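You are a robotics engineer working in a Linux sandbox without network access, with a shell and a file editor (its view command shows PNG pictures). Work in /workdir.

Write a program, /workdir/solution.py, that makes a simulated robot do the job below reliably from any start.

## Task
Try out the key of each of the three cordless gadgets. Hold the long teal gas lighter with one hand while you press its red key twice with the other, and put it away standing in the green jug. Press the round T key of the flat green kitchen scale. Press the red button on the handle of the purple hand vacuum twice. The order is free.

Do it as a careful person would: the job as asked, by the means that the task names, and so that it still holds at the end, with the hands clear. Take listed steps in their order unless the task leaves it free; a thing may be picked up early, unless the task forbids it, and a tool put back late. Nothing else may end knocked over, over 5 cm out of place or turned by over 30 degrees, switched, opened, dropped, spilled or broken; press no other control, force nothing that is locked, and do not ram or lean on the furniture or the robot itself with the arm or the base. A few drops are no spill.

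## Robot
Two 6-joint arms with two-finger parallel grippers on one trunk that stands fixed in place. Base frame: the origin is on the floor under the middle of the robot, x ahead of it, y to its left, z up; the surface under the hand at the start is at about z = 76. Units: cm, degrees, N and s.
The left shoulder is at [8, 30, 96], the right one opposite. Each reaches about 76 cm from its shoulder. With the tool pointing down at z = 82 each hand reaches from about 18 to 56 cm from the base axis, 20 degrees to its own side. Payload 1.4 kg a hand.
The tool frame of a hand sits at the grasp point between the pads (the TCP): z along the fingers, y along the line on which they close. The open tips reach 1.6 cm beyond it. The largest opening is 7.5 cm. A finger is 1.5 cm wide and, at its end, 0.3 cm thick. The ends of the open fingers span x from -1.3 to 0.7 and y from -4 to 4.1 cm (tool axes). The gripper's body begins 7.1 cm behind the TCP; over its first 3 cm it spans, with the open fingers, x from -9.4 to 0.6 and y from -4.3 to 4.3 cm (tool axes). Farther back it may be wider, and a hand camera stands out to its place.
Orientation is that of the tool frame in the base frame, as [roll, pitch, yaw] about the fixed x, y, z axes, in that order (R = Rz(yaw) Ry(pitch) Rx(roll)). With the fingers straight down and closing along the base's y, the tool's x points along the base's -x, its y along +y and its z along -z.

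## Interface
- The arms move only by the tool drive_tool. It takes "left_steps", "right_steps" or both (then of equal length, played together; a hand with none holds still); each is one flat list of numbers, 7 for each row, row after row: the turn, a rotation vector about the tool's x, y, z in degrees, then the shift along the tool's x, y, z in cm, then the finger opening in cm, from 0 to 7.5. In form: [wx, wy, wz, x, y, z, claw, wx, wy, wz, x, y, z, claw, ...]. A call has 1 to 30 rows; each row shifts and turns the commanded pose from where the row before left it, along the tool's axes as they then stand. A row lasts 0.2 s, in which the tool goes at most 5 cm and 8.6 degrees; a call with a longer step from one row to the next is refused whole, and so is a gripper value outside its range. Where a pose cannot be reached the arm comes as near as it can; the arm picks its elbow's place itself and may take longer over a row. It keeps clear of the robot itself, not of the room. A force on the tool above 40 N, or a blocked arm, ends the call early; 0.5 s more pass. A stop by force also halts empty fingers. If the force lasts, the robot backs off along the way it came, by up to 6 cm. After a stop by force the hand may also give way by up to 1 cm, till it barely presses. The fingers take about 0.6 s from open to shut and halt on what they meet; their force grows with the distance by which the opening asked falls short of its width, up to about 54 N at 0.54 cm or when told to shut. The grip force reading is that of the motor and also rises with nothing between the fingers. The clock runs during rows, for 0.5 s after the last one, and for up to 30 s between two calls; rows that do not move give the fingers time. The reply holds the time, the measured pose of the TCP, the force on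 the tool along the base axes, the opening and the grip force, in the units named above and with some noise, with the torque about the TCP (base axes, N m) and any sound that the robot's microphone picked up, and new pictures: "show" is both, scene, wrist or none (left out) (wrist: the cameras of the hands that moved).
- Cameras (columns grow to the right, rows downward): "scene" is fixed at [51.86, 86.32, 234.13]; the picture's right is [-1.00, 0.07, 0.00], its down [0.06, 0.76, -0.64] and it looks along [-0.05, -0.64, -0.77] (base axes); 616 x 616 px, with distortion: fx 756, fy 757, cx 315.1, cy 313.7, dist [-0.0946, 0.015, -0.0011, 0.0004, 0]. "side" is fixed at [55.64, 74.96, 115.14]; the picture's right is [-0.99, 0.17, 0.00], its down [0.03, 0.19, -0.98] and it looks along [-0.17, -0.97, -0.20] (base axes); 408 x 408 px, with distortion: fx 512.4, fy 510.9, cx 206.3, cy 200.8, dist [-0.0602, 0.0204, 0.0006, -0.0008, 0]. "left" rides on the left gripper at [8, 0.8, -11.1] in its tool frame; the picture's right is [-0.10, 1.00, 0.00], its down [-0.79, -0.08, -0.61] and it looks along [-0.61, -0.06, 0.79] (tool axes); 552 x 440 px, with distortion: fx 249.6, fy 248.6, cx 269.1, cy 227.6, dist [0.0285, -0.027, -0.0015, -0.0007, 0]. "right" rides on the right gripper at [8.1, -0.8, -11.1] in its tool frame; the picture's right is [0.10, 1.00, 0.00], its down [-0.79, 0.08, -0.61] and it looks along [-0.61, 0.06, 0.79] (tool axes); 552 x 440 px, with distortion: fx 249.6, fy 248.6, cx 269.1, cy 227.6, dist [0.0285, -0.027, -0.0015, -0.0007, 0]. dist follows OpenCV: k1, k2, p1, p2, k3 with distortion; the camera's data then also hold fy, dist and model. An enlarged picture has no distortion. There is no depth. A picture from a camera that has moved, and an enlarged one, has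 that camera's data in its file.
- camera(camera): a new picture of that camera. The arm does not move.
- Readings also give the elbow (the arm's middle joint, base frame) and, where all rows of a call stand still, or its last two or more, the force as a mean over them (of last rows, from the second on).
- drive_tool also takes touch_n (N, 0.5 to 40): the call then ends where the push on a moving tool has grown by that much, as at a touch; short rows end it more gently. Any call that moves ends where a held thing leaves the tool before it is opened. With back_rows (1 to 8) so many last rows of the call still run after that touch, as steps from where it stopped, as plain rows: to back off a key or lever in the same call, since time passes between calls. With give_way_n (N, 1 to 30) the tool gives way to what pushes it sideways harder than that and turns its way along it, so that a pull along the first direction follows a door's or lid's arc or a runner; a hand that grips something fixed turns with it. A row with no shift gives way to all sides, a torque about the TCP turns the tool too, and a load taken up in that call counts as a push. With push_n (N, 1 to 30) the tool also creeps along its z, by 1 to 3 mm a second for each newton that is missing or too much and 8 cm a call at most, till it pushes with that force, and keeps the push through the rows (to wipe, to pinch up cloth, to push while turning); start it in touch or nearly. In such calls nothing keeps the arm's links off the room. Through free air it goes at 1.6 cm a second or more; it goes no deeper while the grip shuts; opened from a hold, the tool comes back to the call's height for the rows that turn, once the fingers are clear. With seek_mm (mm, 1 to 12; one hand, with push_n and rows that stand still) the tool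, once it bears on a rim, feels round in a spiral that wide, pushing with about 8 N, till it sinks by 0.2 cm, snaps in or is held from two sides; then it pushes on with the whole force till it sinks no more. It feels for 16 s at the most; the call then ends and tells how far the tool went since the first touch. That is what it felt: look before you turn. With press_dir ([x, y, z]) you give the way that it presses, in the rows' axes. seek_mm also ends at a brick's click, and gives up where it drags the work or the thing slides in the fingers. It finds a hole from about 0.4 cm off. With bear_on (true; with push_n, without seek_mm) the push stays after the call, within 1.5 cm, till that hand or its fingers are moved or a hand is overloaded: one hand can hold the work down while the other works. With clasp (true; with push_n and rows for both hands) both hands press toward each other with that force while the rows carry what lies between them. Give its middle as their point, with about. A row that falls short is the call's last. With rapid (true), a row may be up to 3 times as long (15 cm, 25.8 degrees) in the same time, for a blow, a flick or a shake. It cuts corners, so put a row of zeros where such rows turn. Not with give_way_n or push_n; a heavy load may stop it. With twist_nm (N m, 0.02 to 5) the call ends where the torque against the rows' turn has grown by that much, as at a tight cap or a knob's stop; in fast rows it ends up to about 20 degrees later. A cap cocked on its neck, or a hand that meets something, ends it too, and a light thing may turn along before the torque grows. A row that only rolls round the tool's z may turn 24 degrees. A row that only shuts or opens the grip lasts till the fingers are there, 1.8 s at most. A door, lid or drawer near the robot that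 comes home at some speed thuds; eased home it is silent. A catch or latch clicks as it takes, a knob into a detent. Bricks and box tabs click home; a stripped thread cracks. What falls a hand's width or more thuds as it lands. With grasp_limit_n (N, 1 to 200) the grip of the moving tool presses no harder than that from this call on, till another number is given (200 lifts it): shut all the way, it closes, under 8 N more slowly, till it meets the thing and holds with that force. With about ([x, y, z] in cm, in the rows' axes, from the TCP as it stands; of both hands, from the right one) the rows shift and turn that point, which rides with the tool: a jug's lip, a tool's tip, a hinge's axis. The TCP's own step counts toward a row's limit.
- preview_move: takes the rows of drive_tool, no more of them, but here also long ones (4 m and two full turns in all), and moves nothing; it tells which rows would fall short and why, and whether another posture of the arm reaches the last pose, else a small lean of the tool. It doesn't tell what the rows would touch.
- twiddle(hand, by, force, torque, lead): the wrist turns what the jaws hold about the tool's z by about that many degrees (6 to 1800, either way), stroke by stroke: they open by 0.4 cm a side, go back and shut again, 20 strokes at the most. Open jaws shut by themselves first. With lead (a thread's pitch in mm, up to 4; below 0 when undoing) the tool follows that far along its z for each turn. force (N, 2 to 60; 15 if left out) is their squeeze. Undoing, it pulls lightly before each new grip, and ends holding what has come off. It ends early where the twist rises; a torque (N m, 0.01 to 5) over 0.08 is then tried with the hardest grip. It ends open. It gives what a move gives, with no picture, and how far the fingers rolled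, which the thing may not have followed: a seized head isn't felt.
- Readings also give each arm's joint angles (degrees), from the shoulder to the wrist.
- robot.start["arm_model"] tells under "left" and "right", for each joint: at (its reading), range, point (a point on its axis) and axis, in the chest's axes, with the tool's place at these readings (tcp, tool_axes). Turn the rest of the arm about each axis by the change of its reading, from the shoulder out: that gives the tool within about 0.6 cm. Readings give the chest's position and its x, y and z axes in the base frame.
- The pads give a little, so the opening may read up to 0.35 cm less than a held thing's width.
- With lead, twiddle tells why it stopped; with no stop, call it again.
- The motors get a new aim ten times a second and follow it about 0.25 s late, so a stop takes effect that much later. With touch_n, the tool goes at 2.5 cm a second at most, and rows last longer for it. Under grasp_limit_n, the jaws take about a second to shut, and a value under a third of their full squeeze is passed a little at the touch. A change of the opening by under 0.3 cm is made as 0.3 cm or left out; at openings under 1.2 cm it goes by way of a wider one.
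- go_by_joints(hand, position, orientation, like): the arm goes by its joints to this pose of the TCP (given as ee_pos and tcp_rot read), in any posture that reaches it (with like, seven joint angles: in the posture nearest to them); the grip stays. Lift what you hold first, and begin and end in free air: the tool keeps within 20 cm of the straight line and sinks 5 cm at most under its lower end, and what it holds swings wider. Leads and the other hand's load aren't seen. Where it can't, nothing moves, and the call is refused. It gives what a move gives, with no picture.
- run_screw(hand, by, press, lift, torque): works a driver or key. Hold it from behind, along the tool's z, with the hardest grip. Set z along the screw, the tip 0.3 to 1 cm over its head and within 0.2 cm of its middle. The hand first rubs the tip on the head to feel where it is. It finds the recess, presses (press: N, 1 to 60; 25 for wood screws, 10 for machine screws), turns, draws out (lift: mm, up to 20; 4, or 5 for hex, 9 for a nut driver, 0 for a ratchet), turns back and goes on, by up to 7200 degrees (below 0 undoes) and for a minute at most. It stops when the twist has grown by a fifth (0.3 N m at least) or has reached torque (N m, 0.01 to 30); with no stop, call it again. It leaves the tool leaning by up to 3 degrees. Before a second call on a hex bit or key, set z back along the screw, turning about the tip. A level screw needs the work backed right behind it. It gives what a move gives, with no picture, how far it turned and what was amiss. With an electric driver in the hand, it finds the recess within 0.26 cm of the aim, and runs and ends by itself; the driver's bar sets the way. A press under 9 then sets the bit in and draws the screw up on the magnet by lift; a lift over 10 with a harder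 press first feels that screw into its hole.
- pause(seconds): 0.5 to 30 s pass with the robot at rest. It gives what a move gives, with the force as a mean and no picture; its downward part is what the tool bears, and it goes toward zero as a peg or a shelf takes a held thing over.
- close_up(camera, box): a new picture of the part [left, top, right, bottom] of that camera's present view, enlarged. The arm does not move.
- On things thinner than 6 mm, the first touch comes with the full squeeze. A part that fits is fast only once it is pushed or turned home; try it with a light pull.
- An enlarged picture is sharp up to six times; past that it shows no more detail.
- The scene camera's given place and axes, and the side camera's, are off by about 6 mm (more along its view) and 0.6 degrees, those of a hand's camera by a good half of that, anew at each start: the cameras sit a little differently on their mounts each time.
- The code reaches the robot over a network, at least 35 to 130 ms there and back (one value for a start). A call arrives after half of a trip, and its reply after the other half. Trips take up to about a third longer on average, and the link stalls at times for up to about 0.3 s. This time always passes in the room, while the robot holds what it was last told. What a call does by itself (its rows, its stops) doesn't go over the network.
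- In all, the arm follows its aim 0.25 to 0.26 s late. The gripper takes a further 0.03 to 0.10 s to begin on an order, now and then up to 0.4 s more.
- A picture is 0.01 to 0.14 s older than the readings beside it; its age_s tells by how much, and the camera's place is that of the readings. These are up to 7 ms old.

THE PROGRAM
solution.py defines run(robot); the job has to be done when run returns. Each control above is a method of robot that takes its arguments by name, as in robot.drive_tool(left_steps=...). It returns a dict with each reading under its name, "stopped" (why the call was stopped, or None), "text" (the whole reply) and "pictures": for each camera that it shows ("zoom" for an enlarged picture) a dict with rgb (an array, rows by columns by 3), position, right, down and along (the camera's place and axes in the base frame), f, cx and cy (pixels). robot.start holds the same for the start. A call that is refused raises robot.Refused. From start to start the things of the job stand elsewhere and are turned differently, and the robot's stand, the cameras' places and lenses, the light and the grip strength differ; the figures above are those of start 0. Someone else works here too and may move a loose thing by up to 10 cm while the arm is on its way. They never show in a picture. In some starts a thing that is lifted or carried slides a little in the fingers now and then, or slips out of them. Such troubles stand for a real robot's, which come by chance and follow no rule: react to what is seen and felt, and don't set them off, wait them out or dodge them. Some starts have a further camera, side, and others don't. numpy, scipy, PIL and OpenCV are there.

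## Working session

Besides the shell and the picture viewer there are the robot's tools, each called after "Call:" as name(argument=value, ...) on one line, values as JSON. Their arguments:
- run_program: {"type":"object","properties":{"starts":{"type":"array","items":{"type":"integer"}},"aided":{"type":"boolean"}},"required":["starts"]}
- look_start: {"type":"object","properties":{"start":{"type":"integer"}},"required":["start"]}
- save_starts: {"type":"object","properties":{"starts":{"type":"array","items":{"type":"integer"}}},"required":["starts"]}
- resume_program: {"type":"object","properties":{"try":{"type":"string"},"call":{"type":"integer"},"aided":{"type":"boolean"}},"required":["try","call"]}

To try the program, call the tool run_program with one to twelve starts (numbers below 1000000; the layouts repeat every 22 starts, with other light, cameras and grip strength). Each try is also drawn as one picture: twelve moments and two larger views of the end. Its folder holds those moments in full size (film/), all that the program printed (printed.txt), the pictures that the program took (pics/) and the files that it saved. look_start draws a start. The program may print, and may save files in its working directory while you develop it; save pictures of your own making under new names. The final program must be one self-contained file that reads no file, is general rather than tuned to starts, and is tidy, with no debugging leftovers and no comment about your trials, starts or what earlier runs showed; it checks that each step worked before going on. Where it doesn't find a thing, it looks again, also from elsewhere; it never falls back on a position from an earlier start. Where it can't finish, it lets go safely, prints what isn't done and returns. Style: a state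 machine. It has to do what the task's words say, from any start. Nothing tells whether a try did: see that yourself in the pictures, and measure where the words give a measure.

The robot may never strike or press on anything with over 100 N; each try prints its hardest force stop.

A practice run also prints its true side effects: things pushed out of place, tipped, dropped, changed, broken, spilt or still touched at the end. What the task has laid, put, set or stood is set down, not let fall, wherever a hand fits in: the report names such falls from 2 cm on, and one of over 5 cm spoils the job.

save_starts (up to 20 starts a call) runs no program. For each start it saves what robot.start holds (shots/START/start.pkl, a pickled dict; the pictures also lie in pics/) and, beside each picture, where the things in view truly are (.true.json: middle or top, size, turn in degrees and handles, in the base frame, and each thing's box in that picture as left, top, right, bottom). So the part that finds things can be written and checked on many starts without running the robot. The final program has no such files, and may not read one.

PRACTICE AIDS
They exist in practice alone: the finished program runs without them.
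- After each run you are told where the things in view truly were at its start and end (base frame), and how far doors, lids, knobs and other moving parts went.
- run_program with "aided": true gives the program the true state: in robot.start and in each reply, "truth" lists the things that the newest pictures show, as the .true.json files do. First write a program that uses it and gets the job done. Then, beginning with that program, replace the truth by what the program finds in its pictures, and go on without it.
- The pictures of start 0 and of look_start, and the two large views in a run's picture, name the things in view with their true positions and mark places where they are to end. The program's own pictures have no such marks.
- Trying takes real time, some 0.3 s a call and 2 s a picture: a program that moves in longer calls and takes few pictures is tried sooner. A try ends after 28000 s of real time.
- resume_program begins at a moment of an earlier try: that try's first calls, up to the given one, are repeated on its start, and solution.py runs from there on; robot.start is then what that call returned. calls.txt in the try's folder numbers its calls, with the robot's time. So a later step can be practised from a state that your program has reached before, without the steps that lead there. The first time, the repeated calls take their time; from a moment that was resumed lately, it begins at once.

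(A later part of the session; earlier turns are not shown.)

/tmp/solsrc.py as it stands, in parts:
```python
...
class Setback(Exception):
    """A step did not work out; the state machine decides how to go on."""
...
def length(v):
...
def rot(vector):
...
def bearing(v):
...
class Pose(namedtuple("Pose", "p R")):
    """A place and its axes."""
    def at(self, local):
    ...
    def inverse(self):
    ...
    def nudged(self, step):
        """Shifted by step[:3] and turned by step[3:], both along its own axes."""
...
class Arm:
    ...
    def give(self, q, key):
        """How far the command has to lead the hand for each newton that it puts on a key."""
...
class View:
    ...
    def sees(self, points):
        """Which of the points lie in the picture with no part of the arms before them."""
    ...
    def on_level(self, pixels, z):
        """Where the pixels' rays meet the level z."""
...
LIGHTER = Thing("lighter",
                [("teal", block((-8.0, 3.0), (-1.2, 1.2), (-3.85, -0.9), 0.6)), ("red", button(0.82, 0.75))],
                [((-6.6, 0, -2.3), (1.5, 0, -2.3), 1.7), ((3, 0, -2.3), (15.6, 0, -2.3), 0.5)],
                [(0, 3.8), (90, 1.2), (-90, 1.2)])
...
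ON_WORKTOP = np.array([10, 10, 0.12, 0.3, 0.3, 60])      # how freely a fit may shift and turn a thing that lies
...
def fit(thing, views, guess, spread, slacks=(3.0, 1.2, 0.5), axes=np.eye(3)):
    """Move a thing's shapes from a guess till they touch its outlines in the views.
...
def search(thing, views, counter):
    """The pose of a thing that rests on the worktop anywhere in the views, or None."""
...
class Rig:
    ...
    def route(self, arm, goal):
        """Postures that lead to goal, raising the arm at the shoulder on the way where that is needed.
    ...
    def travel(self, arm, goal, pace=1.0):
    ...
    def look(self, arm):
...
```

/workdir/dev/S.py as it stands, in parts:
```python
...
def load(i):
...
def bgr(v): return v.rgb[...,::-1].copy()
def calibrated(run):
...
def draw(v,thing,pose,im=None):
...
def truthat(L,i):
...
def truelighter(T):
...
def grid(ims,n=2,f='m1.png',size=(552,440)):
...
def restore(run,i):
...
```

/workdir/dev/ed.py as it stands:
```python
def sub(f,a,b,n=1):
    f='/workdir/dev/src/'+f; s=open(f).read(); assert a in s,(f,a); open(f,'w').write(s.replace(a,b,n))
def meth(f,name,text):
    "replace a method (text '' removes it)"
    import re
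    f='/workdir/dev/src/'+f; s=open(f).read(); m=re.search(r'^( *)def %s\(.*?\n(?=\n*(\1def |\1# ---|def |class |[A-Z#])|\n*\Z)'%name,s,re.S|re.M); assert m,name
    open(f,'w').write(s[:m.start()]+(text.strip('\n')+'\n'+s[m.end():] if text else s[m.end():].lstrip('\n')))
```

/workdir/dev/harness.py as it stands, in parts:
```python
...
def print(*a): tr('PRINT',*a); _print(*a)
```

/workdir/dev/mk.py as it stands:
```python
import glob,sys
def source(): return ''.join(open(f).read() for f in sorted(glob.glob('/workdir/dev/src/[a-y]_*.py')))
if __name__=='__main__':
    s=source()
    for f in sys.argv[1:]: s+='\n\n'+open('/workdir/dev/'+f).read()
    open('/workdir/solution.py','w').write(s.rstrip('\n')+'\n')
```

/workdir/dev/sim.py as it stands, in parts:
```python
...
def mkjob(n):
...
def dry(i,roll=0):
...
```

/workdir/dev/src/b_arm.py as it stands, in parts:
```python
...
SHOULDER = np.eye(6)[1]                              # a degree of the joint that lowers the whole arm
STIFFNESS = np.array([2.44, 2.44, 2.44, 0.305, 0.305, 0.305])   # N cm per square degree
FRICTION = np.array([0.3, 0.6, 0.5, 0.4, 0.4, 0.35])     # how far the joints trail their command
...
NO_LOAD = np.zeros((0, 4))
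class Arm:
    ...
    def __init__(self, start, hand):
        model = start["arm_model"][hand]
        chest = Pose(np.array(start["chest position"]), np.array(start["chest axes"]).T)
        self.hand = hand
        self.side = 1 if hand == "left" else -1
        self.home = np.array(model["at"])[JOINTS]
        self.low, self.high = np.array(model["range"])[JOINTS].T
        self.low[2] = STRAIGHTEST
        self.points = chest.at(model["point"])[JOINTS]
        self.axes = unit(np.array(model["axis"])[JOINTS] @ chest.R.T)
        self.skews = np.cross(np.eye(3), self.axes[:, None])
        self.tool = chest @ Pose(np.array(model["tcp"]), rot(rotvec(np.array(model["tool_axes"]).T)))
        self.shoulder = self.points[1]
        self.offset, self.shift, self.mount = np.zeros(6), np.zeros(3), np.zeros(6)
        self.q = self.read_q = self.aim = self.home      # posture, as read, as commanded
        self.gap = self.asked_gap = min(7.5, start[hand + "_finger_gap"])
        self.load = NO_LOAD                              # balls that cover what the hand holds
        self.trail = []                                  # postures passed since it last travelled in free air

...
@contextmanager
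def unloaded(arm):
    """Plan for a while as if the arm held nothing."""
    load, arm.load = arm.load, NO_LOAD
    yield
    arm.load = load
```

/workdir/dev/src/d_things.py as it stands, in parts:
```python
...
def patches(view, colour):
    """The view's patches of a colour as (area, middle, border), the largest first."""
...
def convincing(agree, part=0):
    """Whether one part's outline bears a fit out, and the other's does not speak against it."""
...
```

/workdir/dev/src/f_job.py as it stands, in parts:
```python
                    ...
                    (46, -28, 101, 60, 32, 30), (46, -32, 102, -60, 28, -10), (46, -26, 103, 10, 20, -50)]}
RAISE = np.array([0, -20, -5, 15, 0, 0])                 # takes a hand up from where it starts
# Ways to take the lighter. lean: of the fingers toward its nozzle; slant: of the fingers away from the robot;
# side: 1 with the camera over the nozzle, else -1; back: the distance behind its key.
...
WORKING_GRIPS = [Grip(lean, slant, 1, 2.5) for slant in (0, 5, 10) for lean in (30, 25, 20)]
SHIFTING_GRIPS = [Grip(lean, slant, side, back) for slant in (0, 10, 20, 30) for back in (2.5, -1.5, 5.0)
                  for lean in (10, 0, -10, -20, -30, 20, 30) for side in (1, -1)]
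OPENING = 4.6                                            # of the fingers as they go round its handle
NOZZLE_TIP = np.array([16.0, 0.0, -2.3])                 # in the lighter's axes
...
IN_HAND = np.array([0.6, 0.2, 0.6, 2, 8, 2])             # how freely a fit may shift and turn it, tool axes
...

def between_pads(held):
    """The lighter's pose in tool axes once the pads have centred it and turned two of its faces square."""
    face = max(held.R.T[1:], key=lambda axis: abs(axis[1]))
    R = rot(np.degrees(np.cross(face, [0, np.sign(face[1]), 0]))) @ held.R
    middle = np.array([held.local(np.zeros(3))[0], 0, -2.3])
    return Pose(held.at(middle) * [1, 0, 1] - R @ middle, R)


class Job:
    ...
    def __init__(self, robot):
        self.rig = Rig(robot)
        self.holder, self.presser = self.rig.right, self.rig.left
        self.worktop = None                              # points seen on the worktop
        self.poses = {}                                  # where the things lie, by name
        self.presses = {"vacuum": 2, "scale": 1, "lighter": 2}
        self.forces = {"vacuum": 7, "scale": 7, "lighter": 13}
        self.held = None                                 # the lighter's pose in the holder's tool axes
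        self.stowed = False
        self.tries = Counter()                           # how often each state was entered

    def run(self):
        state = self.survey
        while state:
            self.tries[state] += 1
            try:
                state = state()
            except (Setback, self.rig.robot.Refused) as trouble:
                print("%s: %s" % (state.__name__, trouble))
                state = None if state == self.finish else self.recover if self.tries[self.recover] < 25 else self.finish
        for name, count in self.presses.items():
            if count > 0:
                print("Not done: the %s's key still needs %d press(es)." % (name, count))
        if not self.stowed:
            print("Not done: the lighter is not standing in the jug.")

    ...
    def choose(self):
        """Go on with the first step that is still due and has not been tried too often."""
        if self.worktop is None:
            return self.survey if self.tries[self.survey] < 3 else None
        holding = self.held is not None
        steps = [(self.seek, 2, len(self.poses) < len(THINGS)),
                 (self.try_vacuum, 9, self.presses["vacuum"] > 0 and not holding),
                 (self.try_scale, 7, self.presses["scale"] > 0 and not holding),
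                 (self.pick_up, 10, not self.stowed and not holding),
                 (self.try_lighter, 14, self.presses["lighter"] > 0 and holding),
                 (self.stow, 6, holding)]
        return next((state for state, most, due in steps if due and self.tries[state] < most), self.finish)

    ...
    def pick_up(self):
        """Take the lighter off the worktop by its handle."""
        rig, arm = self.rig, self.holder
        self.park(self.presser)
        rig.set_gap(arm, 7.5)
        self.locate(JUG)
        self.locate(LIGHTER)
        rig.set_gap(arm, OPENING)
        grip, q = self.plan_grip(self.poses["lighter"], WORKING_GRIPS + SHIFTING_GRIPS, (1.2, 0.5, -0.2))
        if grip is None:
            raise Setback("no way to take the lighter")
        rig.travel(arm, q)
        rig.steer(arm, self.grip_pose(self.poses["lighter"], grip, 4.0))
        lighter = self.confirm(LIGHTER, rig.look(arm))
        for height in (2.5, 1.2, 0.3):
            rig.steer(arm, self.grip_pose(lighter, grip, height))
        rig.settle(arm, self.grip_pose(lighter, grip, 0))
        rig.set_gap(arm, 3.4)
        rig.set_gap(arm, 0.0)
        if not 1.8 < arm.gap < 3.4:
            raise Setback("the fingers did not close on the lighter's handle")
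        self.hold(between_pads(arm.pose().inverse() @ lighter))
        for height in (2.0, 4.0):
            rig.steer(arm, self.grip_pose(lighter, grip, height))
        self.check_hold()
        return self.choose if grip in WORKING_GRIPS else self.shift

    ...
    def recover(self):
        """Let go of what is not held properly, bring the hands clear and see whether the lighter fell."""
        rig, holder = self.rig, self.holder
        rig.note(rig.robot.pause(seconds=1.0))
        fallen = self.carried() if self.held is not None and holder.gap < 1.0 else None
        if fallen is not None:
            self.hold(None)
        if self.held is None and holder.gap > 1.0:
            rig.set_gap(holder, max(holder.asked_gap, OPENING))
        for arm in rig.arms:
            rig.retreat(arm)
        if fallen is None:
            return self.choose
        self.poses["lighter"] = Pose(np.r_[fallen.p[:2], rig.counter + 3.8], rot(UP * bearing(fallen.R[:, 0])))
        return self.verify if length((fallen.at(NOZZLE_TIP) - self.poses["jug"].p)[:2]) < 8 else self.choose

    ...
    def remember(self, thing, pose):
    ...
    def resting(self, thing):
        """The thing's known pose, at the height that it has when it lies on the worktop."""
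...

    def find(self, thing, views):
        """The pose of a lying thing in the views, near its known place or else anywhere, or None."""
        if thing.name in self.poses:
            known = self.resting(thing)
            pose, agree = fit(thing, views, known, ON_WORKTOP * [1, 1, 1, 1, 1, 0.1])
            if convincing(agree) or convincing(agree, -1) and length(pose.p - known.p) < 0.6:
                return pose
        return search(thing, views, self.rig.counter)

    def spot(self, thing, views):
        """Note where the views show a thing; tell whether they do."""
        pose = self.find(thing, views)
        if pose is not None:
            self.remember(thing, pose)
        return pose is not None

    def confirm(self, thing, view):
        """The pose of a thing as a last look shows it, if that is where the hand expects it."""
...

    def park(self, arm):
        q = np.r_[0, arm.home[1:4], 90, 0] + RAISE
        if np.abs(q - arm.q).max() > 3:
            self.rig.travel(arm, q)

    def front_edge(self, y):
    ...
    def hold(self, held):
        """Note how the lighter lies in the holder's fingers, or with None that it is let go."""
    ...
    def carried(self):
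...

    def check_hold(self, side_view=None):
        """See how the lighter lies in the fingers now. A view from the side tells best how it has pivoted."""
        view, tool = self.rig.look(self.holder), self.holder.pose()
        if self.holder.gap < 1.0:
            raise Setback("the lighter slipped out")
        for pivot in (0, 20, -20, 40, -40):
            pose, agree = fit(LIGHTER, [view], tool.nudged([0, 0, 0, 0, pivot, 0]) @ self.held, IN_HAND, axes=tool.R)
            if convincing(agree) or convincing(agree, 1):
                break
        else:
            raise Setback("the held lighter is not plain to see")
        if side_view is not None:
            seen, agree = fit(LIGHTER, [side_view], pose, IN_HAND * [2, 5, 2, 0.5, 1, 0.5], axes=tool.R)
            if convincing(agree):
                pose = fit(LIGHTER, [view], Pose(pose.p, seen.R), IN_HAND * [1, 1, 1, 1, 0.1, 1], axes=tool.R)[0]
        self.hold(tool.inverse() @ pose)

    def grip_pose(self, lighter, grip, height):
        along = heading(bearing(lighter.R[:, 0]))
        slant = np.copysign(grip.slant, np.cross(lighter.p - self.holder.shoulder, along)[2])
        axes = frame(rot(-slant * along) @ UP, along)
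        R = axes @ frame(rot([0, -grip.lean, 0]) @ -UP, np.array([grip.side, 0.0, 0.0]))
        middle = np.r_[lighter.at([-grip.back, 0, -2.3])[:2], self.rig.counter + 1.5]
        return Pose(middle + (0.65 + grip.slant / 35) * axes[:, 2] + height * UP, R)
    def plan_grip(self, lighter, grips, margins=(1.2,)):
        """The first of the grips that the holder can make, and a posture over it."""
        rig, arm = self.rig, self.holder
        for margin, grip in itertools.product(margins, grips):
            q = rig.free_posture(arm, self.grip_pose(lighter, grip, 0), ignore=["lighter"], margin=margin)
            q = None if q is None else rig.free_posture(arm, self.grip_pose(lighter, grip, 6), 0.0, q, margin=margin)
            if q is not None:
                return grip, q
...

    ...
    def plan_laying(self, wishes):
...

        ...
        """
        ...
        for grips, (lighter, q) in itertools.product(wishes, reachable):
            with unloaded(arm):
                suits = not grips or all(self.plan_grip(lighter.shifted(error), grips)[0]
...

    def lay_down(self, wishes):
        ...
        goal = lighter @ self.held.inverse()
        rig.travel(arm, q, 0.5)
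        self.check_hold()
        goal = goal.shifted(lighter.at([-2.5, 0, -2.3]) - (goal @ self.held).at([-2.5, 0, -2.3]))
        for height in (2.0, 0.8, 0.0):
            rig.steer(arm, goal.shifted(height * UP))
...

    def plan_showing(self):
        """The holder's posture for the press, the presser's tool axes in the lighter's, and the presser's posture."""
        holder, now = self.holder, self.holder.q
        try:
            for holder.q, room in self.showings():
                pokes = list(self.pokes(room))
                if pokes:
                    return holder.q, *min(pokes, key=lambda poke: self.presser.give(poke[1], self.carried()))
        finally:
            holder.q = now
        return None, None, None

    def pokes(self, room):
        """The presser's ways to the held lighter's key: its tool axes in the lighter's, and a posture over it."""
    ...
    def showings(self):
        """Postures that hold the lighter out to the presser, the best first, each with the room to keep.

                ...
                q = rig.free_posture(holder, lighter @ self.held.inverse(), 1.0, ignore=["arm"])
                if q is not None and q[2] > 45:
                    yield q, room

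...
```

```bash
cd /workdir/dev; export OMP_NUM_THREADS=1 OPENBLAS_NUM_THREADS=1; cat simr.py; cat sim.py; python3 t23.py 022_start15 118 122; cat > t26.py <<'E'
from S import *
run='022_start15'; L,arms,V,z=calibrated(run)
print(sorted(V))
ims=[]
for i in (119,126,129,134,143,152):
    T=truthat(L,i); im=bgr(V[i])
    if i in (129,134,126):
        t=time.time(); p=search(LIGHTER,[V[i]],z); 
        if p is not None:
            print(i,p.p,p.R[:,2],bearing(p.R[:,0]),fit(LIGHTER,[V[i]],p,ON_WORKTOP)[1].tolist(),time.time()-t,truelighter(T).p); im=draw(V[i],LIGHTER,p,im)
    cv2.putText(im,str(i),(5,20),0,.7,(255,255,255),2); ims.append(im)
grid(ims,3,size=(460,367))
E
python3 t26.py
```

```text
from sim import *
from multiprocessing import Pool
roll=int(sys.argv[3]) if sys.argv[3:] else 0
def f(n): return dry(n,roll)
with Pool(2) as p: R=p.map(f,[k*1000+i for k in range(int(sys.argv[1]),int(sys.argv[2])) for i in range(22)],1)
print(sum(r[0] for r in R),'of',len(R),'shifts',np.bincount([r[1].count('lay[') for r in R]))
for ok,t in R:
    if not ok or t.count('lay[')>1: print(t)
"kinematic dry run of the planners on true layouts; start+1000*k = k-th random disturbance"
from S import *
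class Fake:
    Refused=KeyError
    def __init__(s,st): s.start=st
def mkjob(n):
    i=n%1000; s,T=load(i); j=Job(Fake(s)); r=j.rig; r.counter=76
    for th in THINGS: j.remember(th,truepose(T,th))
    ex=T['kitchen scale']['centre'][0]-8.5; ys=np.random.RandomState(0).uniform(-60,20,600); edge=lambda y:ex+(y-5)*.087
    j.worktop=np.c_[edge(ys)+np.random.RandomState(1).uniform(0.3,25,600),ys,76+0*ys]
    j.moved=''
    if n>=1000:
        rs=np.random.RandomState(n); th=[LIGHTER,JUG][n//1000%2]; P=j.poses[th.name]
        for _ in range(200):
            Q=Pose(P.p+rs.uniform(4,10)*heading(rs.uniform(0,360)),rot(UP*rs.uniform(-8,8))@P.R)
            B=np.vstack([np.c_[np.linspace(Q.at(a),Q.at(b),6),[x]*6] for a,b,x in th.bulk])
            gap=min((length(B[:,:3]-a-np.clip((B[:,:3]-a)@(b-a)/((b-a)@(b-a)),0,1)[:,None]*(b-a))-x-B[:,3]).min() for k,c in r.obstacles.items() if k!=th.name for a,b,x in c)
            foot=B[:6]
            if gap>1 and (foot[:,0]-foot[:,3]>edge(foot[:,1])).all() and (B[:,0]+B[:,3]<edge(B[:,1])+33).all() and Q.p[1]>-60: j.remember(th,Q); j.moved='%s%s'%(th.name,(Q.p-P.p)[:2].round()); break
    for a in r.arms: a.q=a.aim=np.r_[0,a.home[1:4],90,0]+RAISE
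    return j,T
def dry(i,roll=0):
    j,T=mkjob(i); r=j.rig; o=[j.moved]; t=time.time(); H=j.holder; ok=True
    if roll: P=j.poses['lighter']; R=P.R@rot([roll,0,0]); j.remember(LIGHTER,Pose(np.r_[(P.p-R@[0,0,-2.3])[:2],77.2],R))
    try:
        for th,a in((VACUUM,r.right),(SCALE,r.left)):
            a.asked_gap=0; R,q=j.plan_poke(a,j.poses[th.name]); assert r.route(a,q)
        H.asked_gap=OPENING
        for k in range(4):
            g,q=j.plan_grip(j.poses['lighter'],WORKING_GRIPS+SHIFTING_GRIPS,(1.2,.5,-.2)); o.append(g and tuple(g)); assert g,'no grip'; assert r.route(H,q),'no route to grip'
            P=j.grip_pose(j.poses['lighter'],g,0); j.hold(between_pads(P.inverse()@j.poses['lighter'])); H.q=q; H.asked_gap=2.4
            if g in WORKING_GRIPS: break
            l,q=j.plan_laying([WORKING_GRIPS[:1], WORKING_GRIPS[2::3], SHIFTING_GRIPS[:4], []]); o.append('lay%s%.0f'%(l.p[:2].round(),bearing(l.R[:,0]))); j.hold(None); j.remember(LIGHTER,l); H.asked_gap=OPENING; H.q=np.r_[0,H.home[1:4],90,0]+RAISE
        else: assert 0,'endless shift'
        r.left.asked_gap=0; sh,poke,q=j.plan_showing(); assert q is not None,'no showing'; assert r.route(H,sh),'no route to show'; H.q=sh; c=j.carried(); o.append('show yaw%.0f nx%.2f poke%s give %.2f %.2f'%(bearing(c.R[:,0]),c.R[0,2],poke[:,2].round(1),r.left.give(q,c),H.give(sh,c))); assert r.route(r.left,q),'no route to poke'
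        plan,e=j.plan_stowing(); assert r.route(H,e),'no route to entry'; H.q=e; o.append('stow %.0f %d'%(plan[0]-bearing(j.poses['jug'].p-H.shoulder),plan[1]))
        assert r.vantage(r.left,j.poses['jug'].at([[0,0,-8],[0,0,0],[0,0,20]])) is not None,'no watcher'
    except (Setback,AssertionError) as e: o.append(repr(e)); ok=False
    return ok,'%d '%i+' '.join(map(str,o))+' %.0fs'%(time.time()-t)
if __name__=='__main__':
  for i in map(int,sys.argv[1:]) if sys.argv[1:] else range(22): print(dry(i)[1])
118 pause
119 camera
120 t 200.1 stopped in row 12 (right hand): the held thing left the tool; the commanded pose is now the measured one None
    right 22 turn [-45.87   3.55 -32.58] shift [11.62  5.65  2.06] maxrow 0.97 4.05 pos [54.69, -19.53, 82.32] F [3.0, -1.2, -0.9]
121 pause
[4, 6, 9, 11, 14, 16, 19, 21, 24, 26, 29, 31, 37, 38, 47, 48, 59, 60, 71, 74, 79, 89, 92, 101, 104, 109, 119, 126, 129, 134, 143, 152, 156, 160, 164, 168, 172, 176, 180, 184, 188, 192, 196, 200, 207, 208, 209, 211, 217, 218, 219, 221, 227, 228, 229, 231, 237, 238, 239, 241, 247, 248, 249, 251, 257, 258, 259, 261, 269]
126 [ 60.6  -21.15  77.45] [ 0.97 -0.26  0.  ] 74.90785492898215 [[24.0, 24.0], [20.0, 24.0]] 0.11284136772155762 [ 60.29 -20.99  77.2 ]
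129 [ 60.44 -21.03  77.53] [ 0.97 -0.23  0.  ] 76.6687727046714 [[24.0, 24.0], [16.0, 24.0]] 0.1142418384552002 [ 60.29 -20.99  77.2 ]
134 [ 60.28 -21.07  77.36] [ 0.97 -0.25  0.  ] 75.78669506677086 [[24.0, 24.0], [22.0, 24.0]] 0.11233735084533691 [ 60.29 -20.99  77.2 ]
```

View /workdir/dev/m1.png

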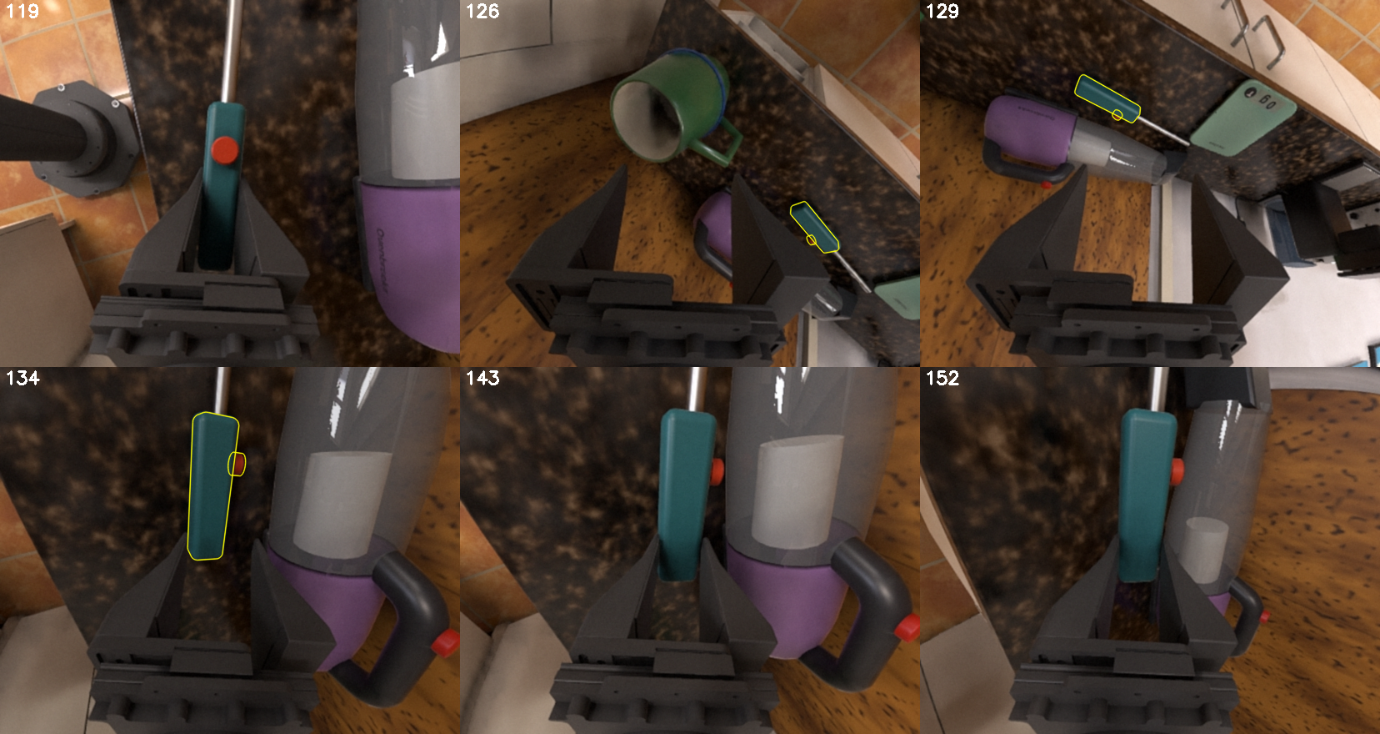

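```bash
cd /workdir/dev; export OMP_NUM_THREADS=1 OPENBLAS_NUM_THREADS=1; time python3 simr.py 0 1 90 | cut -c1-260; time python3 simr.py 0 1 -90 | cut -c1-260
```

```text
17 of 22 shifts [13  9]
3  (30, 0, 1, 2.5) AssertionError('no route to show') 3s
5  (30, 0, 1, 2.5) AssertionError('no route to show') 3s
9  (0, 0, 1, 2.5) lay[ 49. -20.]-80 (30, 0, 1, 2.5) AssertionError('no route to show') 5s
10  (25, 5, 1, 2.5) AssertionError('no route to show') 3s
14  (-30, 0, 1, 2.5) lay[ 50. -22.]-80 (30, 0, 1, 2.5) AssertionError('no route to show') 5s
22 of 22 shifts [13  9]
real	0m40.432s
user	1m18.488s
sys	0m0.454s

real	0m21.292s
user	0m41.015s
sys	0m0.109s
```

```bash
cd /workdir/runs; grep -h "fit " 019*/trace.txt 020*/trace.txt 021*/trace.txt 022_start1[46789]/trace.txt 022_start21/trace.txt | sed 's/^\[[0-9]*\] *//' | sort | uniq -c | sort -k3,3 -k1,1nr | head -150; grep -n "out of sight" -B12 -A12 022_start19/trace.txt | cut -c1-200
```

```text
     17 fit jug 1 [[19, 19]]
     13 fit jug 1 [[18, 18]]
     12 fit jug 1 [[16, 16]]
      9 fit jug 1 [[15, 15]]
      8 fit jug 1 [[20, 20]]
      7 fit jug 1 [[17, 17]]
      5 fit jug 1 [[14, 14]]
      3 fit jug 1 [[14, 17]]
      3 fit jug 1 [[15, 20]]
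      3 fit jug 1 [[16, 17]]
      3 fit jug 1 [[17, 20]]
      2 fit jug 1 [[14, 18]]
      2 fit jug 1 [[16, 20]]
      2 fit jug 1 [[18, 20]]
      2 fit jug 1 [[19, 20]]
      1 fit jug 1 [[10, 16]]
      1 fit jug 1 [[12, 17]]
      1 fit jug 1 [[13, 16]]
      1 fit jug 1 [[13, 17]]
      1 fit jug 1 [[14, 20]]
      1 fit jug 1 [[18, 19]]
      1 fit jug 1 [[19, 21]]
      1 fit jug 1 [[8, 15]]
      1 fit jug 1 [[8, 16]]
      1 fit jug 1 [[9, 15]]
    200 fit lighter 1 [[12, 12], [24, 24]]
     58 fit lighter 1 [[24, 24], [24, 24]]
     46 fit lighter 1 [[6, 6], [24, 24]]
     27 fit lighter 1 [[18, 18], [24, 24]]
     19 fit lighter 1 [[13, 13], [24, 24]]
     12 fit lighter 1 [[7, 7], [24, 24]]
     12 fit lighter 2 [[25, 25], [48, 48]]
      9 fit lighter 1 [[19, 19], [24, 24]]
      8 fit lighter 1 [[10, 10], [24, 24]]
      8 fit lighter 2 [[24, 24], [48, 48]]
      7 fit lighter 1 [[19, 20], [24, 24]]
      6 fit lighter 1 [[14, 14], [24, 24]]
      6 fit lighter 1 [[8, 8], [24, 24]]
      5 fit lighter 1 [[12, 18], [24, 24]]
      5 fit lighter 1 [[17, 17], [24, 24]]
      4 fit lighter 1 [[18, 19], [24, 24]]
      4 fit lighter 1 [[9, 9], [24, 24]]
      4 fit lighter 2 [[24, 25], [48, 48]]
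      4 fit lighter 2 [[26, 26], [48, 48]]
      3 fit lighter 1 [[0, 24], [0, 24]]
      3 fit lighter 1 [[8, 9], [24, 24]]
      3 fit lighter 2 [[23, 24], [48, 48]]
      2 fit lighter 1 [[1, 1], [24, 24]]
      2 fit lighter 1 [[11, 11], [24, 24]]
      2 fit lighter 1 [[11, 12], [24, 24]]
      2 fit lighter 1 [[12, 17], [24, 24]]
      2 fit lighter 1 [[13, 15], [24, 24]]
      2 fit lighter 1 [[19, 22], [24, 24]]
      2 fit lighter 1 [[20, 22], [24, 24]]
      1 fit lighter 1 [[11, 12], [0, 0]]
      1 fit lighter 1 [[12, 12], [0, 0]]
      1 fit lighter 1 [[12, 12], [17, 24]]
      1 fit lighter 1 [[12, 13], [24, 24]]
      1 fit lighter 1 [[16, 16], [24, 24]]
      1 fit lighter 1 [[16, 18], [24, 24]]
      1 fit lighter 1 [[18, 20], [24, 24]]
      1 fit lighter 1 [[18, 24], [24, 24]]
      1 fit lighter 1 [[19, 23], [24, 24]]
      1 fit lighter 1 [[20, 24], [24, 24]]
      1 fit lighter 1 [[21, 21], [24, 24]]
      1 fit lighter 1 [[22, 24], [24, 24]]
      1 fit lighter 1 [[5, 16], [24, 24]]
      1 fit lighter 1 [[7, 9], [24, 24]]
      1 fit lighter 1 [[8, 13], [24, 24]]
      1 fit lighter 2 [[23, 26], [48, 48]]
      1 fit lighter 2 [[24, 26], [48, 48]]
      1 fit lighter 2 [[24, 28], [48, 48]]
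      1 fit lighter 2 [[25, 26], [48, 48]]
      1 fit lighter 2 [[25, 28], [48, 48]]
      1 fit lighter 2 [[25, 30], [48, 48]]
      1 fit lighter 2 [[26, 27], [48, 48]]
      1 fit lighter 2 [[26, 29], [48, 48]]
      1 fit lighter 2 [[27, 28], [48, 48]]
      1 fit lighter 2 [[28, 28], [48, 48]]
      1 fit lighter 2 [[28, 29], [48, 48]]
     21 fit scale 1 [[24, 24]]
      9 fit scale 1 [[13, 13], [24, 24]]
      4 fit scale 1 [[14, 14], [24, 24]]
      4 fit scale 1 [[15, 15], [24, 24]]
      2 fit scale 1 [[12, 12], [24, 24]]
      2 fit scale 1 [[16, 16], [24, 24]]
     42 fit vacuum 1 [[24, 24]]
     12 fit vacuum 1 [[15, 21], [24, 24]]
      7 fit vacuum 1 [[14, 20], [24, 24]]
      7 fit vacuum 1 [[15, 20], [24, 24]]
      4 fit vacuum 1 [[13, 20], [24, 24]]
      4 fit vacuum 1 [[14, 19], [24, 24]]
      4 fit vacuum 1 [[14, 21], [24, 24]]
      1 fit vacuum 1 [[14, 24], [24, 24]]
      1 fit vacuum 1 [[15, 24], [24, 24]]
      1 fit vacuum 1 [[16, 24], [24, 24]]
      1 fit vacuum 1 [[17, 24], [24, 24]]
37-[61]     off [ 0.05 -0.08 -0.26] F [0.0, 0.7, 9.0] clicks 3 now [-0.0, 0.2, -0.0]
38-[62]     off [-0.03 -0.12  1.62] F [1.1, 0.3, -1.1] clicks 3 now [-0.0, -0.0, -0.0]
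39-[63]     off [-1.01  0.59  5.4 ] F [4.5, -2.4, -1.1] clicks 3 now [-0.0, -0.0, -0.0]
40-[63] == pick_up t=104
41-[68]     fit jug 1 [[19, 19]]
42-[68]   at jug [ 56.08 -51.14  91.98] yaw -73 up [0. 0. 1.] | err [-0.31 -0.01 -0.02] true -75.0
43-[71]     fit lighter 1 [[24, 24], [24, 24]]
44-[71]   at lighter [ 47.62 -18.46  80.  ] yaw 83 up [0. 0. 1.] | err [0.22 0.14 0.2 ] true (83.0, 0)
45-[72]   grip Grip(lean=30, slant=0, side=1, back=2.5)
46-[76]     fit lighter 1 [[0, 24], [0, 24]]
47-[79]     fit lighter 1 [[0, 24], [0, 24]]
48-[79]   at lighter [ 42.96 -25.08  79.93] yaw 82 up [ 0. -0.  1.] | err [0.16 0.22 0.13] true (82.0, 0)
49:[79] PRINT pick_up: the lighter was out of sight
50-[79] == recover t=137
51-[80] == pick_up t=138
52-[84]     fit jug 1 [[19, 19]]
53-[84]   at jug [ 56.13 -51.18  92.06] yaw -73 up [0. 0. 1.] | err [-0.26 -0.05  0.06] true -75.0
54-[87]     fit lighter 1 [[24, 24], [24, 24]]
55-[87]   at lighter [ 43.04 -25.24  79.99] yaw 82 up [0. 0. 1.] | err [0.24 0.06 0.19] true (82.0, 0)
56-[88]   grip Grip(lean=30, slant=0, side=1, back=2.5)
57-[92]     fit lighter 1 [[24, 24], [24, 24]]
58-[92]   at lighter [ 42.67 -25.45  79.81] yaw 82 up [ 0. -0.  1.] | err [-0.13 -0.15  0.01] true (82.0, 0)
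59-[103]     fit lighter 1 [[12, 12], [24, 24]]
60-[103]   hold [ 2.98 -0.01 -0.1 ] [  0.69 -29.35  -1.33] gap 2.3 lighter [ 42.74 -25.43  83.87] yaw 84 up [ 0. -0.  1.] | err [-0.06 -0.13  0.07] true (82.0, 1)
61-[103] == try_lighter t=171
```

```bash
cd /workdir/dev; export OMP_NUM_THREADS=1 OPENBLAS_NUM_THREADS=1; cat > t27.py <<'E'
from sim import *
for n,roll in ((0,90),(1,90),(3,90),(5,90),(9,90),(15,90),(17,90),(0,-90),(3,-90),(15,-90),(0,0)):
    print(roll,dry(n,roll)[1])
j,T=mkjob(3); r=j.rig; H=j.holder; roll=90
P=j.poses['lighter']; R=P.R@rot([roll,0,0]); j.remember(LIGHTER,Pose(np.r_[(P.p-R@[0,0,-2.3])[:2],77.2],R))
H.asked_gap=OPENING; g,q=j.plan_grip(j.poses['lighter'],WORKING_GRIPS+SHIFTING_GRIPS,(1.2,.5,-.2))
P=j.grip_pose(j.poses['lighter'],g,0); j.hold(between_pads(P.inverse()@j.poses['lighter'])); H.q=q; H.asked_gap=2.9; r.left.asked_gap=0
print(H.q,H.low,H.high); now=H.q
for k,(sq,room) in enumerate(j.showings()):
    H.q=now; w=r.route(H,sq); H.q=sq; c=j.carried(); pk=list(j.pokes(room))
    print(sq.round(),room,'n',c.R[:,2],'yaw %.0f'%bearing(c.R[:,0]),c.p,'route',w is not None,len(pk),'give %.2f'%H.give(sq,c),[round(r.left.give(p[1],c),2) for p in pk][:4]); H.q=now
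    if k>40: break
E
python3 t27.py
```

```text
90 0  (20, 10, 1, 2.5) show yaw95 nx0.26 poke[-0.7 -0.3 -0.6] give 1.05 0.99 stow 0 8 3s
90 1  (25, 5, 1, 2.5) show yaw110 nx0.24 poke[-0.8  0.3 -0.6] give 0.81 0.60 stow 0 8 2s
90 3  (30, 0, 1, 2.5) AssertionError('no route to show') 3s
90 5  (30, 0, 1, 2.5) AssertionError('no route to show') 3s
90 9  (0, 0, 1, 2.5) lay[ 49. -20.]-80 (30, 0, 1, 2.5) AssertionError('no route to show') 5s
90 15  (20, 5, 1, 2.5) show yaw95 nx0.26 poke[-0.7 -0.3 -0.6] give 1.05 0.99 stow 0 8 2s
90 17  (30, 0, 1, 2.5) show yaw110 nx0.24 poke[-0.8  0.3 -0.6] give 0.81 0.54 stow 0 8 2s
-90 0  (20, 10, 1, 2.5) show yaw80 nx-0.97 poke[-0.7  0.2 -0.7] give 0.73 0.66 stow 0 8 1s
-90 3  (30, 0, 1, 2.5) show yaw80 nx-0.89 poke[-0.7  0.  -0.7] give 0.62 0.51 stow 0 8 1s
-90 15  (20, 5, 1, 2.5) show yaw80 nx-0.97 poke[-0.7  0.2 -0.7] give 0.73 0.65 stow 0 8 1s
0 0  (20, 10, 1, 2.5) show yaw80 nx-0.75 poke[-0.8  0.  -0.6] give 0.69 0.39 stow 0 8 1s
[ 22.56  48.01  78.36  55.34 119.93 -85.9 ] [-148.  -88.   31.  -88.    2. -118.] [173. 118. 175.  88. 178. 118.]
[  3.  51. 133. -80.  58.  89.] 1.8 n [0.26 0.02 0.97] yaw 95 [ 51.66 -12.69  84.5 ] route False 0 give 0.82 []
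[ -1.  52. 122. -64.  40.  81.] 1.8 n [0.24 0.09 0.97] yaw 110 [ 51.65 -12.69  84.51] route False 0 give 0.60 []
[ 32.  49. 141. -82. 135. 111.] 1.8 n [ 0.18 -0.18  0.97] yaw 45 [ 51.66 -12.69  84.5 ] route False 0 give 1.00 []
[  3.  50. 138. -84.  58.  89.] 1.8 n [0.26 0.02 0.97] yaw 95 [ 49.65 -12.69  84.5 ] route False 0 give 0.78 []
[ -2.  51. 127. -68.  39.  81.] 1.8 n [0.24 0.09 0.97] yaw 110 [ 49.66 -12.69  84.5 ] route False 0 give 0.57 []
[ -2.  50. 132. -72.  39.  81.] 1.8 n [0.24 0.09 0.97] yaw 110 [ 47.66 -12.69  84.5 ] route False 0 give 0.54 []
[  9.  38. 141. -63.  77. 100.] 1.8 n [ 0.49 -0.09  0.87] yaw 80 [ 51.66 -12.69  84.5 ] route True 0 give 1.10 []
[  3.  39. 133. -52.  58.  89.] 1.8 n [0.5  0.04 0.87] yaw 95 [ 51.66 -12.69  84.5 ] route True 0 give 0.89 []
[ 18.  37. 145. -67.  99. 110.] 1.8 n [ 0.45 -0.21  0.87] yaw 65 [ 51.66 -12.69  84.5 ] route True 0 give 1.20 []
[ -1.  43. 119. -33.  43.  75.] 1.8 n [0.47 0.17 0.87] yaw 110 [ 51.66 -12.69  84.5 ] route True 0 give 0.68 []
[ 10.  37. 146. -67.  78. 100.] 1.8 n [ 0.49 -0.09  0.87] yaw 80 [ 49.65 -12.69  84.5 ] route True 0 give 1.08 []
[  3.  38. 138. -55.  58.  89.] 1.8 n [0.5  0.04 0.87] yaw 95 [ 49.66 -12.69  84.5 ] route True 0 give 0.86 []
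[ 20.  36. 150. -70. 100. 111.] 1.8 n [ 0.45 -0.21  0.87] yaw 65 [ 49.66 -12.69  84.5 ] route True 0 give 1.16 []
[ -1.  40. 125. -36.  43.  75.] 1.8 n [0.47 0.17 0.87] yaw 110 [ 49.66 -12.69  84.5 ] route True 0 give 0.66 []
[ 11.  36. 151. -71.  78. 100.] 1.8 n [ 0.49 -0.09  0.87] yaw 80 [ 47.66 -12.69  84.5 ] route True 0 give 1.05 []
[  3.  36. 143. -59.  58.  89.] 1.8 n [0.5  0.04 0.87] yaw 95 [ 47.66 -12.69  84.5 ] route True 0 give 0.84 []
[ 21.  35. 154. -74. 101. 112.] 1.8 n [ 0.45 -0.21  0.87] yaw 65 [ 47.66 -12.69  84.5 ] route True 0 give 1.13 []
[ -1.  38. 130. -39.  42.  74.] 1.8 n [0.47 0.17 0.87] yaw 110 [ 47.65 -12.69  84.5 ] route True 0 give 0.63 []
[  8.  29. 136. -36.  74. 103.] 1.8 n [ 0.7  -0.12  0.71] yaw 80 [ 51.66 -12.69  84.5 ] route True 0 give 1.10 []
[  3.  33. 125. -23.  58.  88.] 1.8 n [0.7  0.06 0.71] yaw 95 [ 51.66 -12.69  84.5 ] route True 0 give 0.91 []
[ -0.  39. 110.  -3.  47.  70.] 1.8 n [0.66 0.24 0.71] yaw 110 [ 51.65 -12.69  84.5 ] route True 0 give 0.73 []
[  9.  27. 141. -38.  74. 104.] 1.8 n [ 0.7  -0.12  0.71] yaw 80 [ 49.66 -12.69  84.49] route True 0 give 1.08 []
[  3.  30. 131. -26.  59.  88.] 1.8 n [0.7  0.06 0.71] yaw 95 [ 49.66 -12.69  84.5 ] route True 0 give 0.90 []
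[ -0.  36. 116.  -6.  47.  70.] 1.8 n [0.66 0.24 0.71] yaw 110 [ 49.65 -12.69  84.5 ] route True 0 give 0.71 []
[ 10.  24. 146. -41.  75. 104.] 1.8 n [ 0.7  -0.12  0.71] yaw 80 [ 47.66 -12.69  84.5 ] route True 0 give 1.07 []
[  3.  28. 136. -28.  59.  89.] 1.8 n [0.7  0.06 0.71] yaw 95 [ 47.66 -12.69  84.5 ] route True 0 give 0.88 []
[ -0.  33. 121.  -8.  47.  70.] 1.8 n [0.66 0.24 0.71] yaw 110 [ 47.66 -12.69  84.5 ] route True 0 give 0.70 []
[  3.  51. 133. -80.  58.  89.] 1.0 n [0.26 0.02 0.97] yaw 95 [ 51.66 -12.69  84.5 ] route False 5 give 0.82 [np.float64(1.3), np.float64(1.06), np.float64(1.38), np.float64(1.1)]
[ -1.  52. 122. -64.  40.  81.] 1.0 n [0.24 0.09 0.97] yaw 110 [ 51.65 -12.69  84.51] route False 11 give 0.60 [np.float64(1.27), np.float64(1.17), np.float64(1.36), np.float64(0.99)]
[ 32.  49. 141. -82. 135. 111.] 1.0 n [ 0.18 -0.18  0.97] yaw 45 [ 51.66 -12.69  84.5 ] route False 0 give 1.00 []
[  3.  50. 138. -84.  58.  89.] 1.0 n [0.26 0.02 0.97] yaw 95 [ 49.65 -12.69  84.5 ] route False 6 give 0.78 [np.float64(1.01), np.float64(1.3), np.float64(1.05), np.float64(1.37)]
[ -2.  51. 127. -68.  39.  81.] 1.0 n [0.24 0.09 0.97] yaw 110 [ 49.66 -12.69  84.5 ] route False 12 give 0.57 [np.float64(0.95), np.float64(1.26), np.float64(1.16), np.float64(1.34)]
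[ -2.  50. 132. -72.  39.  81.] 1.0 n [0.24 0.09 0.97] yaw 110 [ 47.66 -12.69  84.5 ] route False 13 give 0.54 [np.float64(0.94), np.float64(1.25), np.float64(1.16), np.float64(1.32)]
[  9.  38. 141. -63.  77. 100.] 1.0 n [ 0.49 -0.09  0.87] yaw 80 [ 51.66 -12.69  84.5 ] route True 0 give 1.10 []
[  3.  39. 133. -52.  58.  89.] 1.0 n [0.5  0.04 0.87] yaw 95 [ 51.66 -12.69  84.5 ] route True 2 give 0.89 [np.float64(1.22), np.float64(1.3)]
[ 18.  37. 145. -67.  99. 110.] 1.0 n [ 0.45 -0.21  0.87] yaw 65 [ 51.66 -12.69  84.5 ] route True 0 give 1.20 []
[ -1.  43. 119. -33.  43.  75.] 1.0 n [0.47 0.17 0.87] yaw 110 [ 51.66 -12.69  84.5 ] route True 10 give 0.68 [np.float64(1.11), np.float64(1.01), np.float64(1.24), np.float64(1.18)]
[ 10.  37. 146. -67.  78. 100.] 1.0 n [ 0.49 -0.09  0.87] yaw 80 [ 49.65 -12.69  84.5 ] route True 0 give 1.08 []
[  3.  38. 138. -55.  58.  89.] 1.0 n [0.5  0.04 0.87] yaw 95 [ 49.66 -12.69  84.5 ] route True 4 give 0.86 [np.float64(1.13), np.float64(1.22), np.float64(0.95), np.float64(1.29)]
[ 20.  36. 150. -70. 100. 111.] 1.0 n [ 0.45 -0.21  0.87] yaw 65 [ 49.66 -12.69  84.5 ] route True 0 give 1.16 []
[ -1.  40. 125. -36.  43.  75.] 1.0 n [0.47 0.17 0.87] yaw 110 [ 49.66 -12.69  84.5 ] route True 11 give 0.66 [np.float64(1.11), np.float64(1.0), np.float64(1.23), np.float64(0.85)]
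[ 11.  36. 151. -71.  78. 100.] 1.0 n [ 0.49 -0.09  0.87] yaw 80 [ 47.66 -12.69  84.5 ] route True 1 give 1.05 [np.float64(1.12)]
```

```bash
cd /workdir/dev; cp -r src src_022; cat > e5.py <<'E'
from ed import *
# ---- finding
meth('d_things.py','search','''
def merit(agree):
    """A score by which fits to the same views can be compared."""
    return (1.5 * agree[:, 0] - 0.5 * agree[:, 1]).sum()


def flawless(agree):
    return (agree[:, 0] >= 0.9 * agree[:, 1]).all()


def search(thing, views, counter):
    """The convincing fits, as (merit, pose), of a thing that rests on the worktop anywhere in the views."""
    colour, body = thing.parts[0]
    middle, spots, tried, fits = body[:, :3].mean(0), [], [], []
    for view in views:
        for area, centre, _ in patches(view, colour)[:3]:
            spot = view.on_level(centre, counter + thing.rests[0][1] + middle[2])[0]
            size = area * (length(spot - view.camera.p) / view.f) ** 2
            if size > 0.1 * np.sort(np.ptp(body[:, :3], axis=0))[1:].prod() and length(spot[:2]) < 100:
                spots.append((area, spot, view))
    for _, spot, view in sorted(spots, key=lambda s: -s[0]):
        if any(length(spot - other) < 3 for other in tried) or len(tried) == 4:
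            continue
        tried.append(spot)
        some = [view] + [v for v in views if v is not view and v.sees(spot[None])[0]][-4:]
        for (roll, height), yaw in itertools.product(thing.rests, range(0, 360, 45)):
            R = rot([0, 0, yaw]) @ rot([roll, 0, 0])
            pose, agree = fit(thing, some, Pose(np.r_[(spot - R @ middle)[:2], counter + height], R), ON_WORKTOP)
            if convincing(agree):
                fits.append((merit(agree), pose))
    return fits
''')
meth('f_job.py','find','''
    def find(self, thing, views):
        """The pose of a lying thing in the views, near its known place or else anywhere, or None.

        What can lie in several ways may have rolled over, so a middling fit has to stand up to the other ways.
        """
        fits = []
        if thing.name in self.poses:
            known = self.resting(thing)
            pose, agree = fit(thing, views, known, ON_WORKTOP * [1, 1, 1, 1, 1, 0.1])
            if convincing(agree) or convincing(agree, -1) and length(pose.p - known.p) < 0.6:
                if len(thing.rests) == 1 or flawless(agree):
                    return pose
                fits.append((merit(agree) + 4, pose))
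        fits += search(thing, views, self.rig.counter)
        return max(fits, key=lambda found: found[0], default=(0, None))[1]
''')
# ---- the hold
meth('f_job.py','check_hold','''
    def check_hold(self, side_view=None):
        """See how the lighter lies in the fingers now. A view from the side tells best how it has pivoted."""
        view, tool, fits = self.rig.look(self.holder), self.holder.pose(), []
        if self.holder.gap < 1.0:
            raise Setback("the lighter slipped out")
        for roll, pivot in itertools.product((0, 90, -90), (0, 20, -20, 40, -40)):
            guess = tool.nudged([0, 0, 0, 0, pivot, 0]) @ rolled(self.held, roll)
            pose, agree = fit(LIGHTER, [view], guess, IN_HAND, axes=tool.R)
            if convincing(agree) or convincing(agree, 1):
                fits.append((merit(agree) + 4 * (roll == pivot == 0), pose))
                if flawless(agree):
                    break
        self.hold_seen = bool(fits)
        if not fits:
            raise Setback("the held lighter is not plain to see")
        pose = max(fits, key=lambda found: found[0])[1]
        if side_view is not None:
            seen, agree = fit(LIGHTER, [side_view], pose, IN_HAND * [2, 5, 2, 0.5, 1, 0.5], axes=tool.R)
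            if convincing(agree):
                pose = fit(LIGHTER, [view], Pose(pose.p, seen.R), IN_HAND * [1, 1, 1, 1, 0.1, 1], axes=tool.R)[0]
        self.hold(tool.inverse() @ pose)
''')
sub('f_job.py','''def between_pads(held):''','''def rolled(lighter, angle):
    """The lighter's pose after a roll about its long axis."""
    R = lighter.R @ rot([angle, 0, 0])
    return Pose(lighter.at(NOZZLE_TIP) - R @ NOZZLE_TIP, R)


def between_pads(held):''')
sub('f_job.py','''        self.stowed = False
''','''        self.hold_seen = False                           # whether the last look bore that pose out
        self.stowed = False
''')
sub('f_job.py','''                 (self.try_lighter, 14,''','''                 (self.shift, 8, holding and not self.hold_seen),
                 (self.try_lighter, 14,''')
sub('f_job.py','''        rig.travel(arm, q, 0.5)
        self.check_hold()
        goal = goal''','''        rig.travel(arm, q, 0.5)
        if self.hold_seen:
            self.check_hold()
        goal = goal''')
sub('f_job.py','''                state = None if state == self.finish else self.recover if self.tries[self.recover] < 25 else self.finish
''','''                if self.tries[self.finish] > 2:
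                    break
                state = self.recover if self.tries[self.recover] < 25 else self.finish
''')
sub('f_job.py','''        for margin, grip in itertools.product(margins, grips):
''','''        on_side = lighter.R[2, 2] < 0.7
        for margin, grip in itertools.product(margins, grips):
            if on_side and abs(grip.back) < 2:           # a pad would bear on the key
                continue
''')
sub('f_job.py','''        rig, holder = self.rig, self.holder
        if length(self.presser.pose().p - self.carried().p) < 12:''','''        rig, holder = self.rig, self.holder
        if length(self.presser.pose().p - self.carried().p) < 12:''')
meth('f_job.py','plan_showing','''
    def plan_showing(self):
        """The holder's posture for the press, the presser's tool axes in the lighter's, and the presser's posture."""
        for shown, room in self.showings():
            with supposing(self.holder, q=shown):
                pokes = sorted(self.pokes(room), key=lambda poke: self.presser.give(poke[1], self.carried()))
            with supposing(self.presser, q=self.presser.parked):
                if pokes and (shown is self.holder.q or self.rig.route(self.holder, shown)):
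                    return shown, *pokes[0]
        return None, None, None
''')
sub('f_job.py','''                if q is not None and q[2] > 45:
                    yield q, room''','''                if q is not None and q[2] > 45 and holder.give(q, lighter) < 0.8:
                    yield q, room''')
sub('f_job.py','with unloaded(arm):','with supposing(arm, load=NO_LOAD):',5)
sub('b_arm.py','''def unloaded(arm):
    """Plan for a while as if the arm held nothing."""
    load, arm.load = arm.load, NO_LOAD
    yield
    arm.load = load
''','''def supposing(arm, **state):
    """Plan for a while as if the arm had another posture or load."""
    real = {name: getattr(arm, name) for name in state}
    vars(arm).update(state)
    try:
        yield
    finally:
        vars(arm).update(real)
''')
sub('f_job.py','''RAISE = np.array([0, -20, -5, 15, 0, 0])                 # takes a hand up from where it starts
''','')
sub('b_arm.py','''STIFFNESS =''','''RAISE = np.array([0, -20, -5, 15, 0, 0])             # takes a hand up from where it starts
STIFFNESS =''')
sub('b_arm.py','''        self.offset, self.shift,''','''        self.parked = np.r_[0, self.home[1:4], 90, 0] + RAISE
        self.offset, self.shift,''')
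meth('f_job.py','park','''
    def park(self, arm):
        if np.abs(arm.parked - arm.q).max() > 3:
            self.rig.travel(arm, arm.parked)
''')
E
python3 e5.py; sed -i 's/for pivot in (0, 20, -20, 40, -40)://' /dev/null; export OMP_NUM_THREADS=1 OPENBLAS_NUM_THREADS=1
cat > t28.py <<'E'
from S import *
run='022_start15'
j,L,V=restore(run,121); r=j.rig
for i in (129,134):
    j.spot(LIGHTER,[V[i]]); p=j.poses['lighter']; print(i,p.p,p.R[:,2],bearing(p.R[:,0]))
r.right.asked_gap=OPENING
g,q=j.plan_grip(j.poses['lighter'],WORKING_GRIPS+SHIFTING_GRIPS,(1.2,.5,-.2)); print(g,q)
for i in (143,152):
    j,L,V=restore(run,i+0); r=j.rig; v=V[i]; r.right.q=v.q; r.right.gap=2.9; r.look=lambda a:v
    t=time.time(); j.check_hold(); c=j.carried(); T=truelighter(truthat(L,i)); print(i,c.p,c.R[:,2],T.p,T.R[:,2],time.time()-t, L[i][2]['right_finger_gap'])
E
python3 t28.py; python3 simr.py 0 1 90 | cut -c1-260;  python3 simr.py 0 1 -90 | cut -c1-260; python3 simr.py 0 1 | cut -c1-260
```

```text
129 [ 60.46 -20.99  77.47] [ 0.97 -0.23  0.  ] 76.70380676017999
134 [ 60.28 -21.04  77.37] [ 0.97 -0.23  0.  ] 76.46498856863478
Grip(lean=10, slant=20, side=1, back=5.0) [ -0.62  39.43  88.13  32.96  85.8  101.03]
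22 of 22 shifts [13  9]
22 of 22 shifts [13  9]
22 of 22 shifts [13  9]sed: couldn't edit /dev/null: not a regular file
Traceback (most recent call last):
  File "/workdir/dev/t28.py", line 10, in <module>
    t=time.time(); j.check_hold(); c=j.carried(); T=truelighter(truthat(L,i)); print(i,c.p,c.R[:,2],T.p,T.R[:,2],time.time()-t, L[i][2]['right_finger_gap'])
                                                                                                                                ~~~~~~~^^^^^^^^^^^^^^^^^^^^
KeyError: 'right_finger_gap'
```

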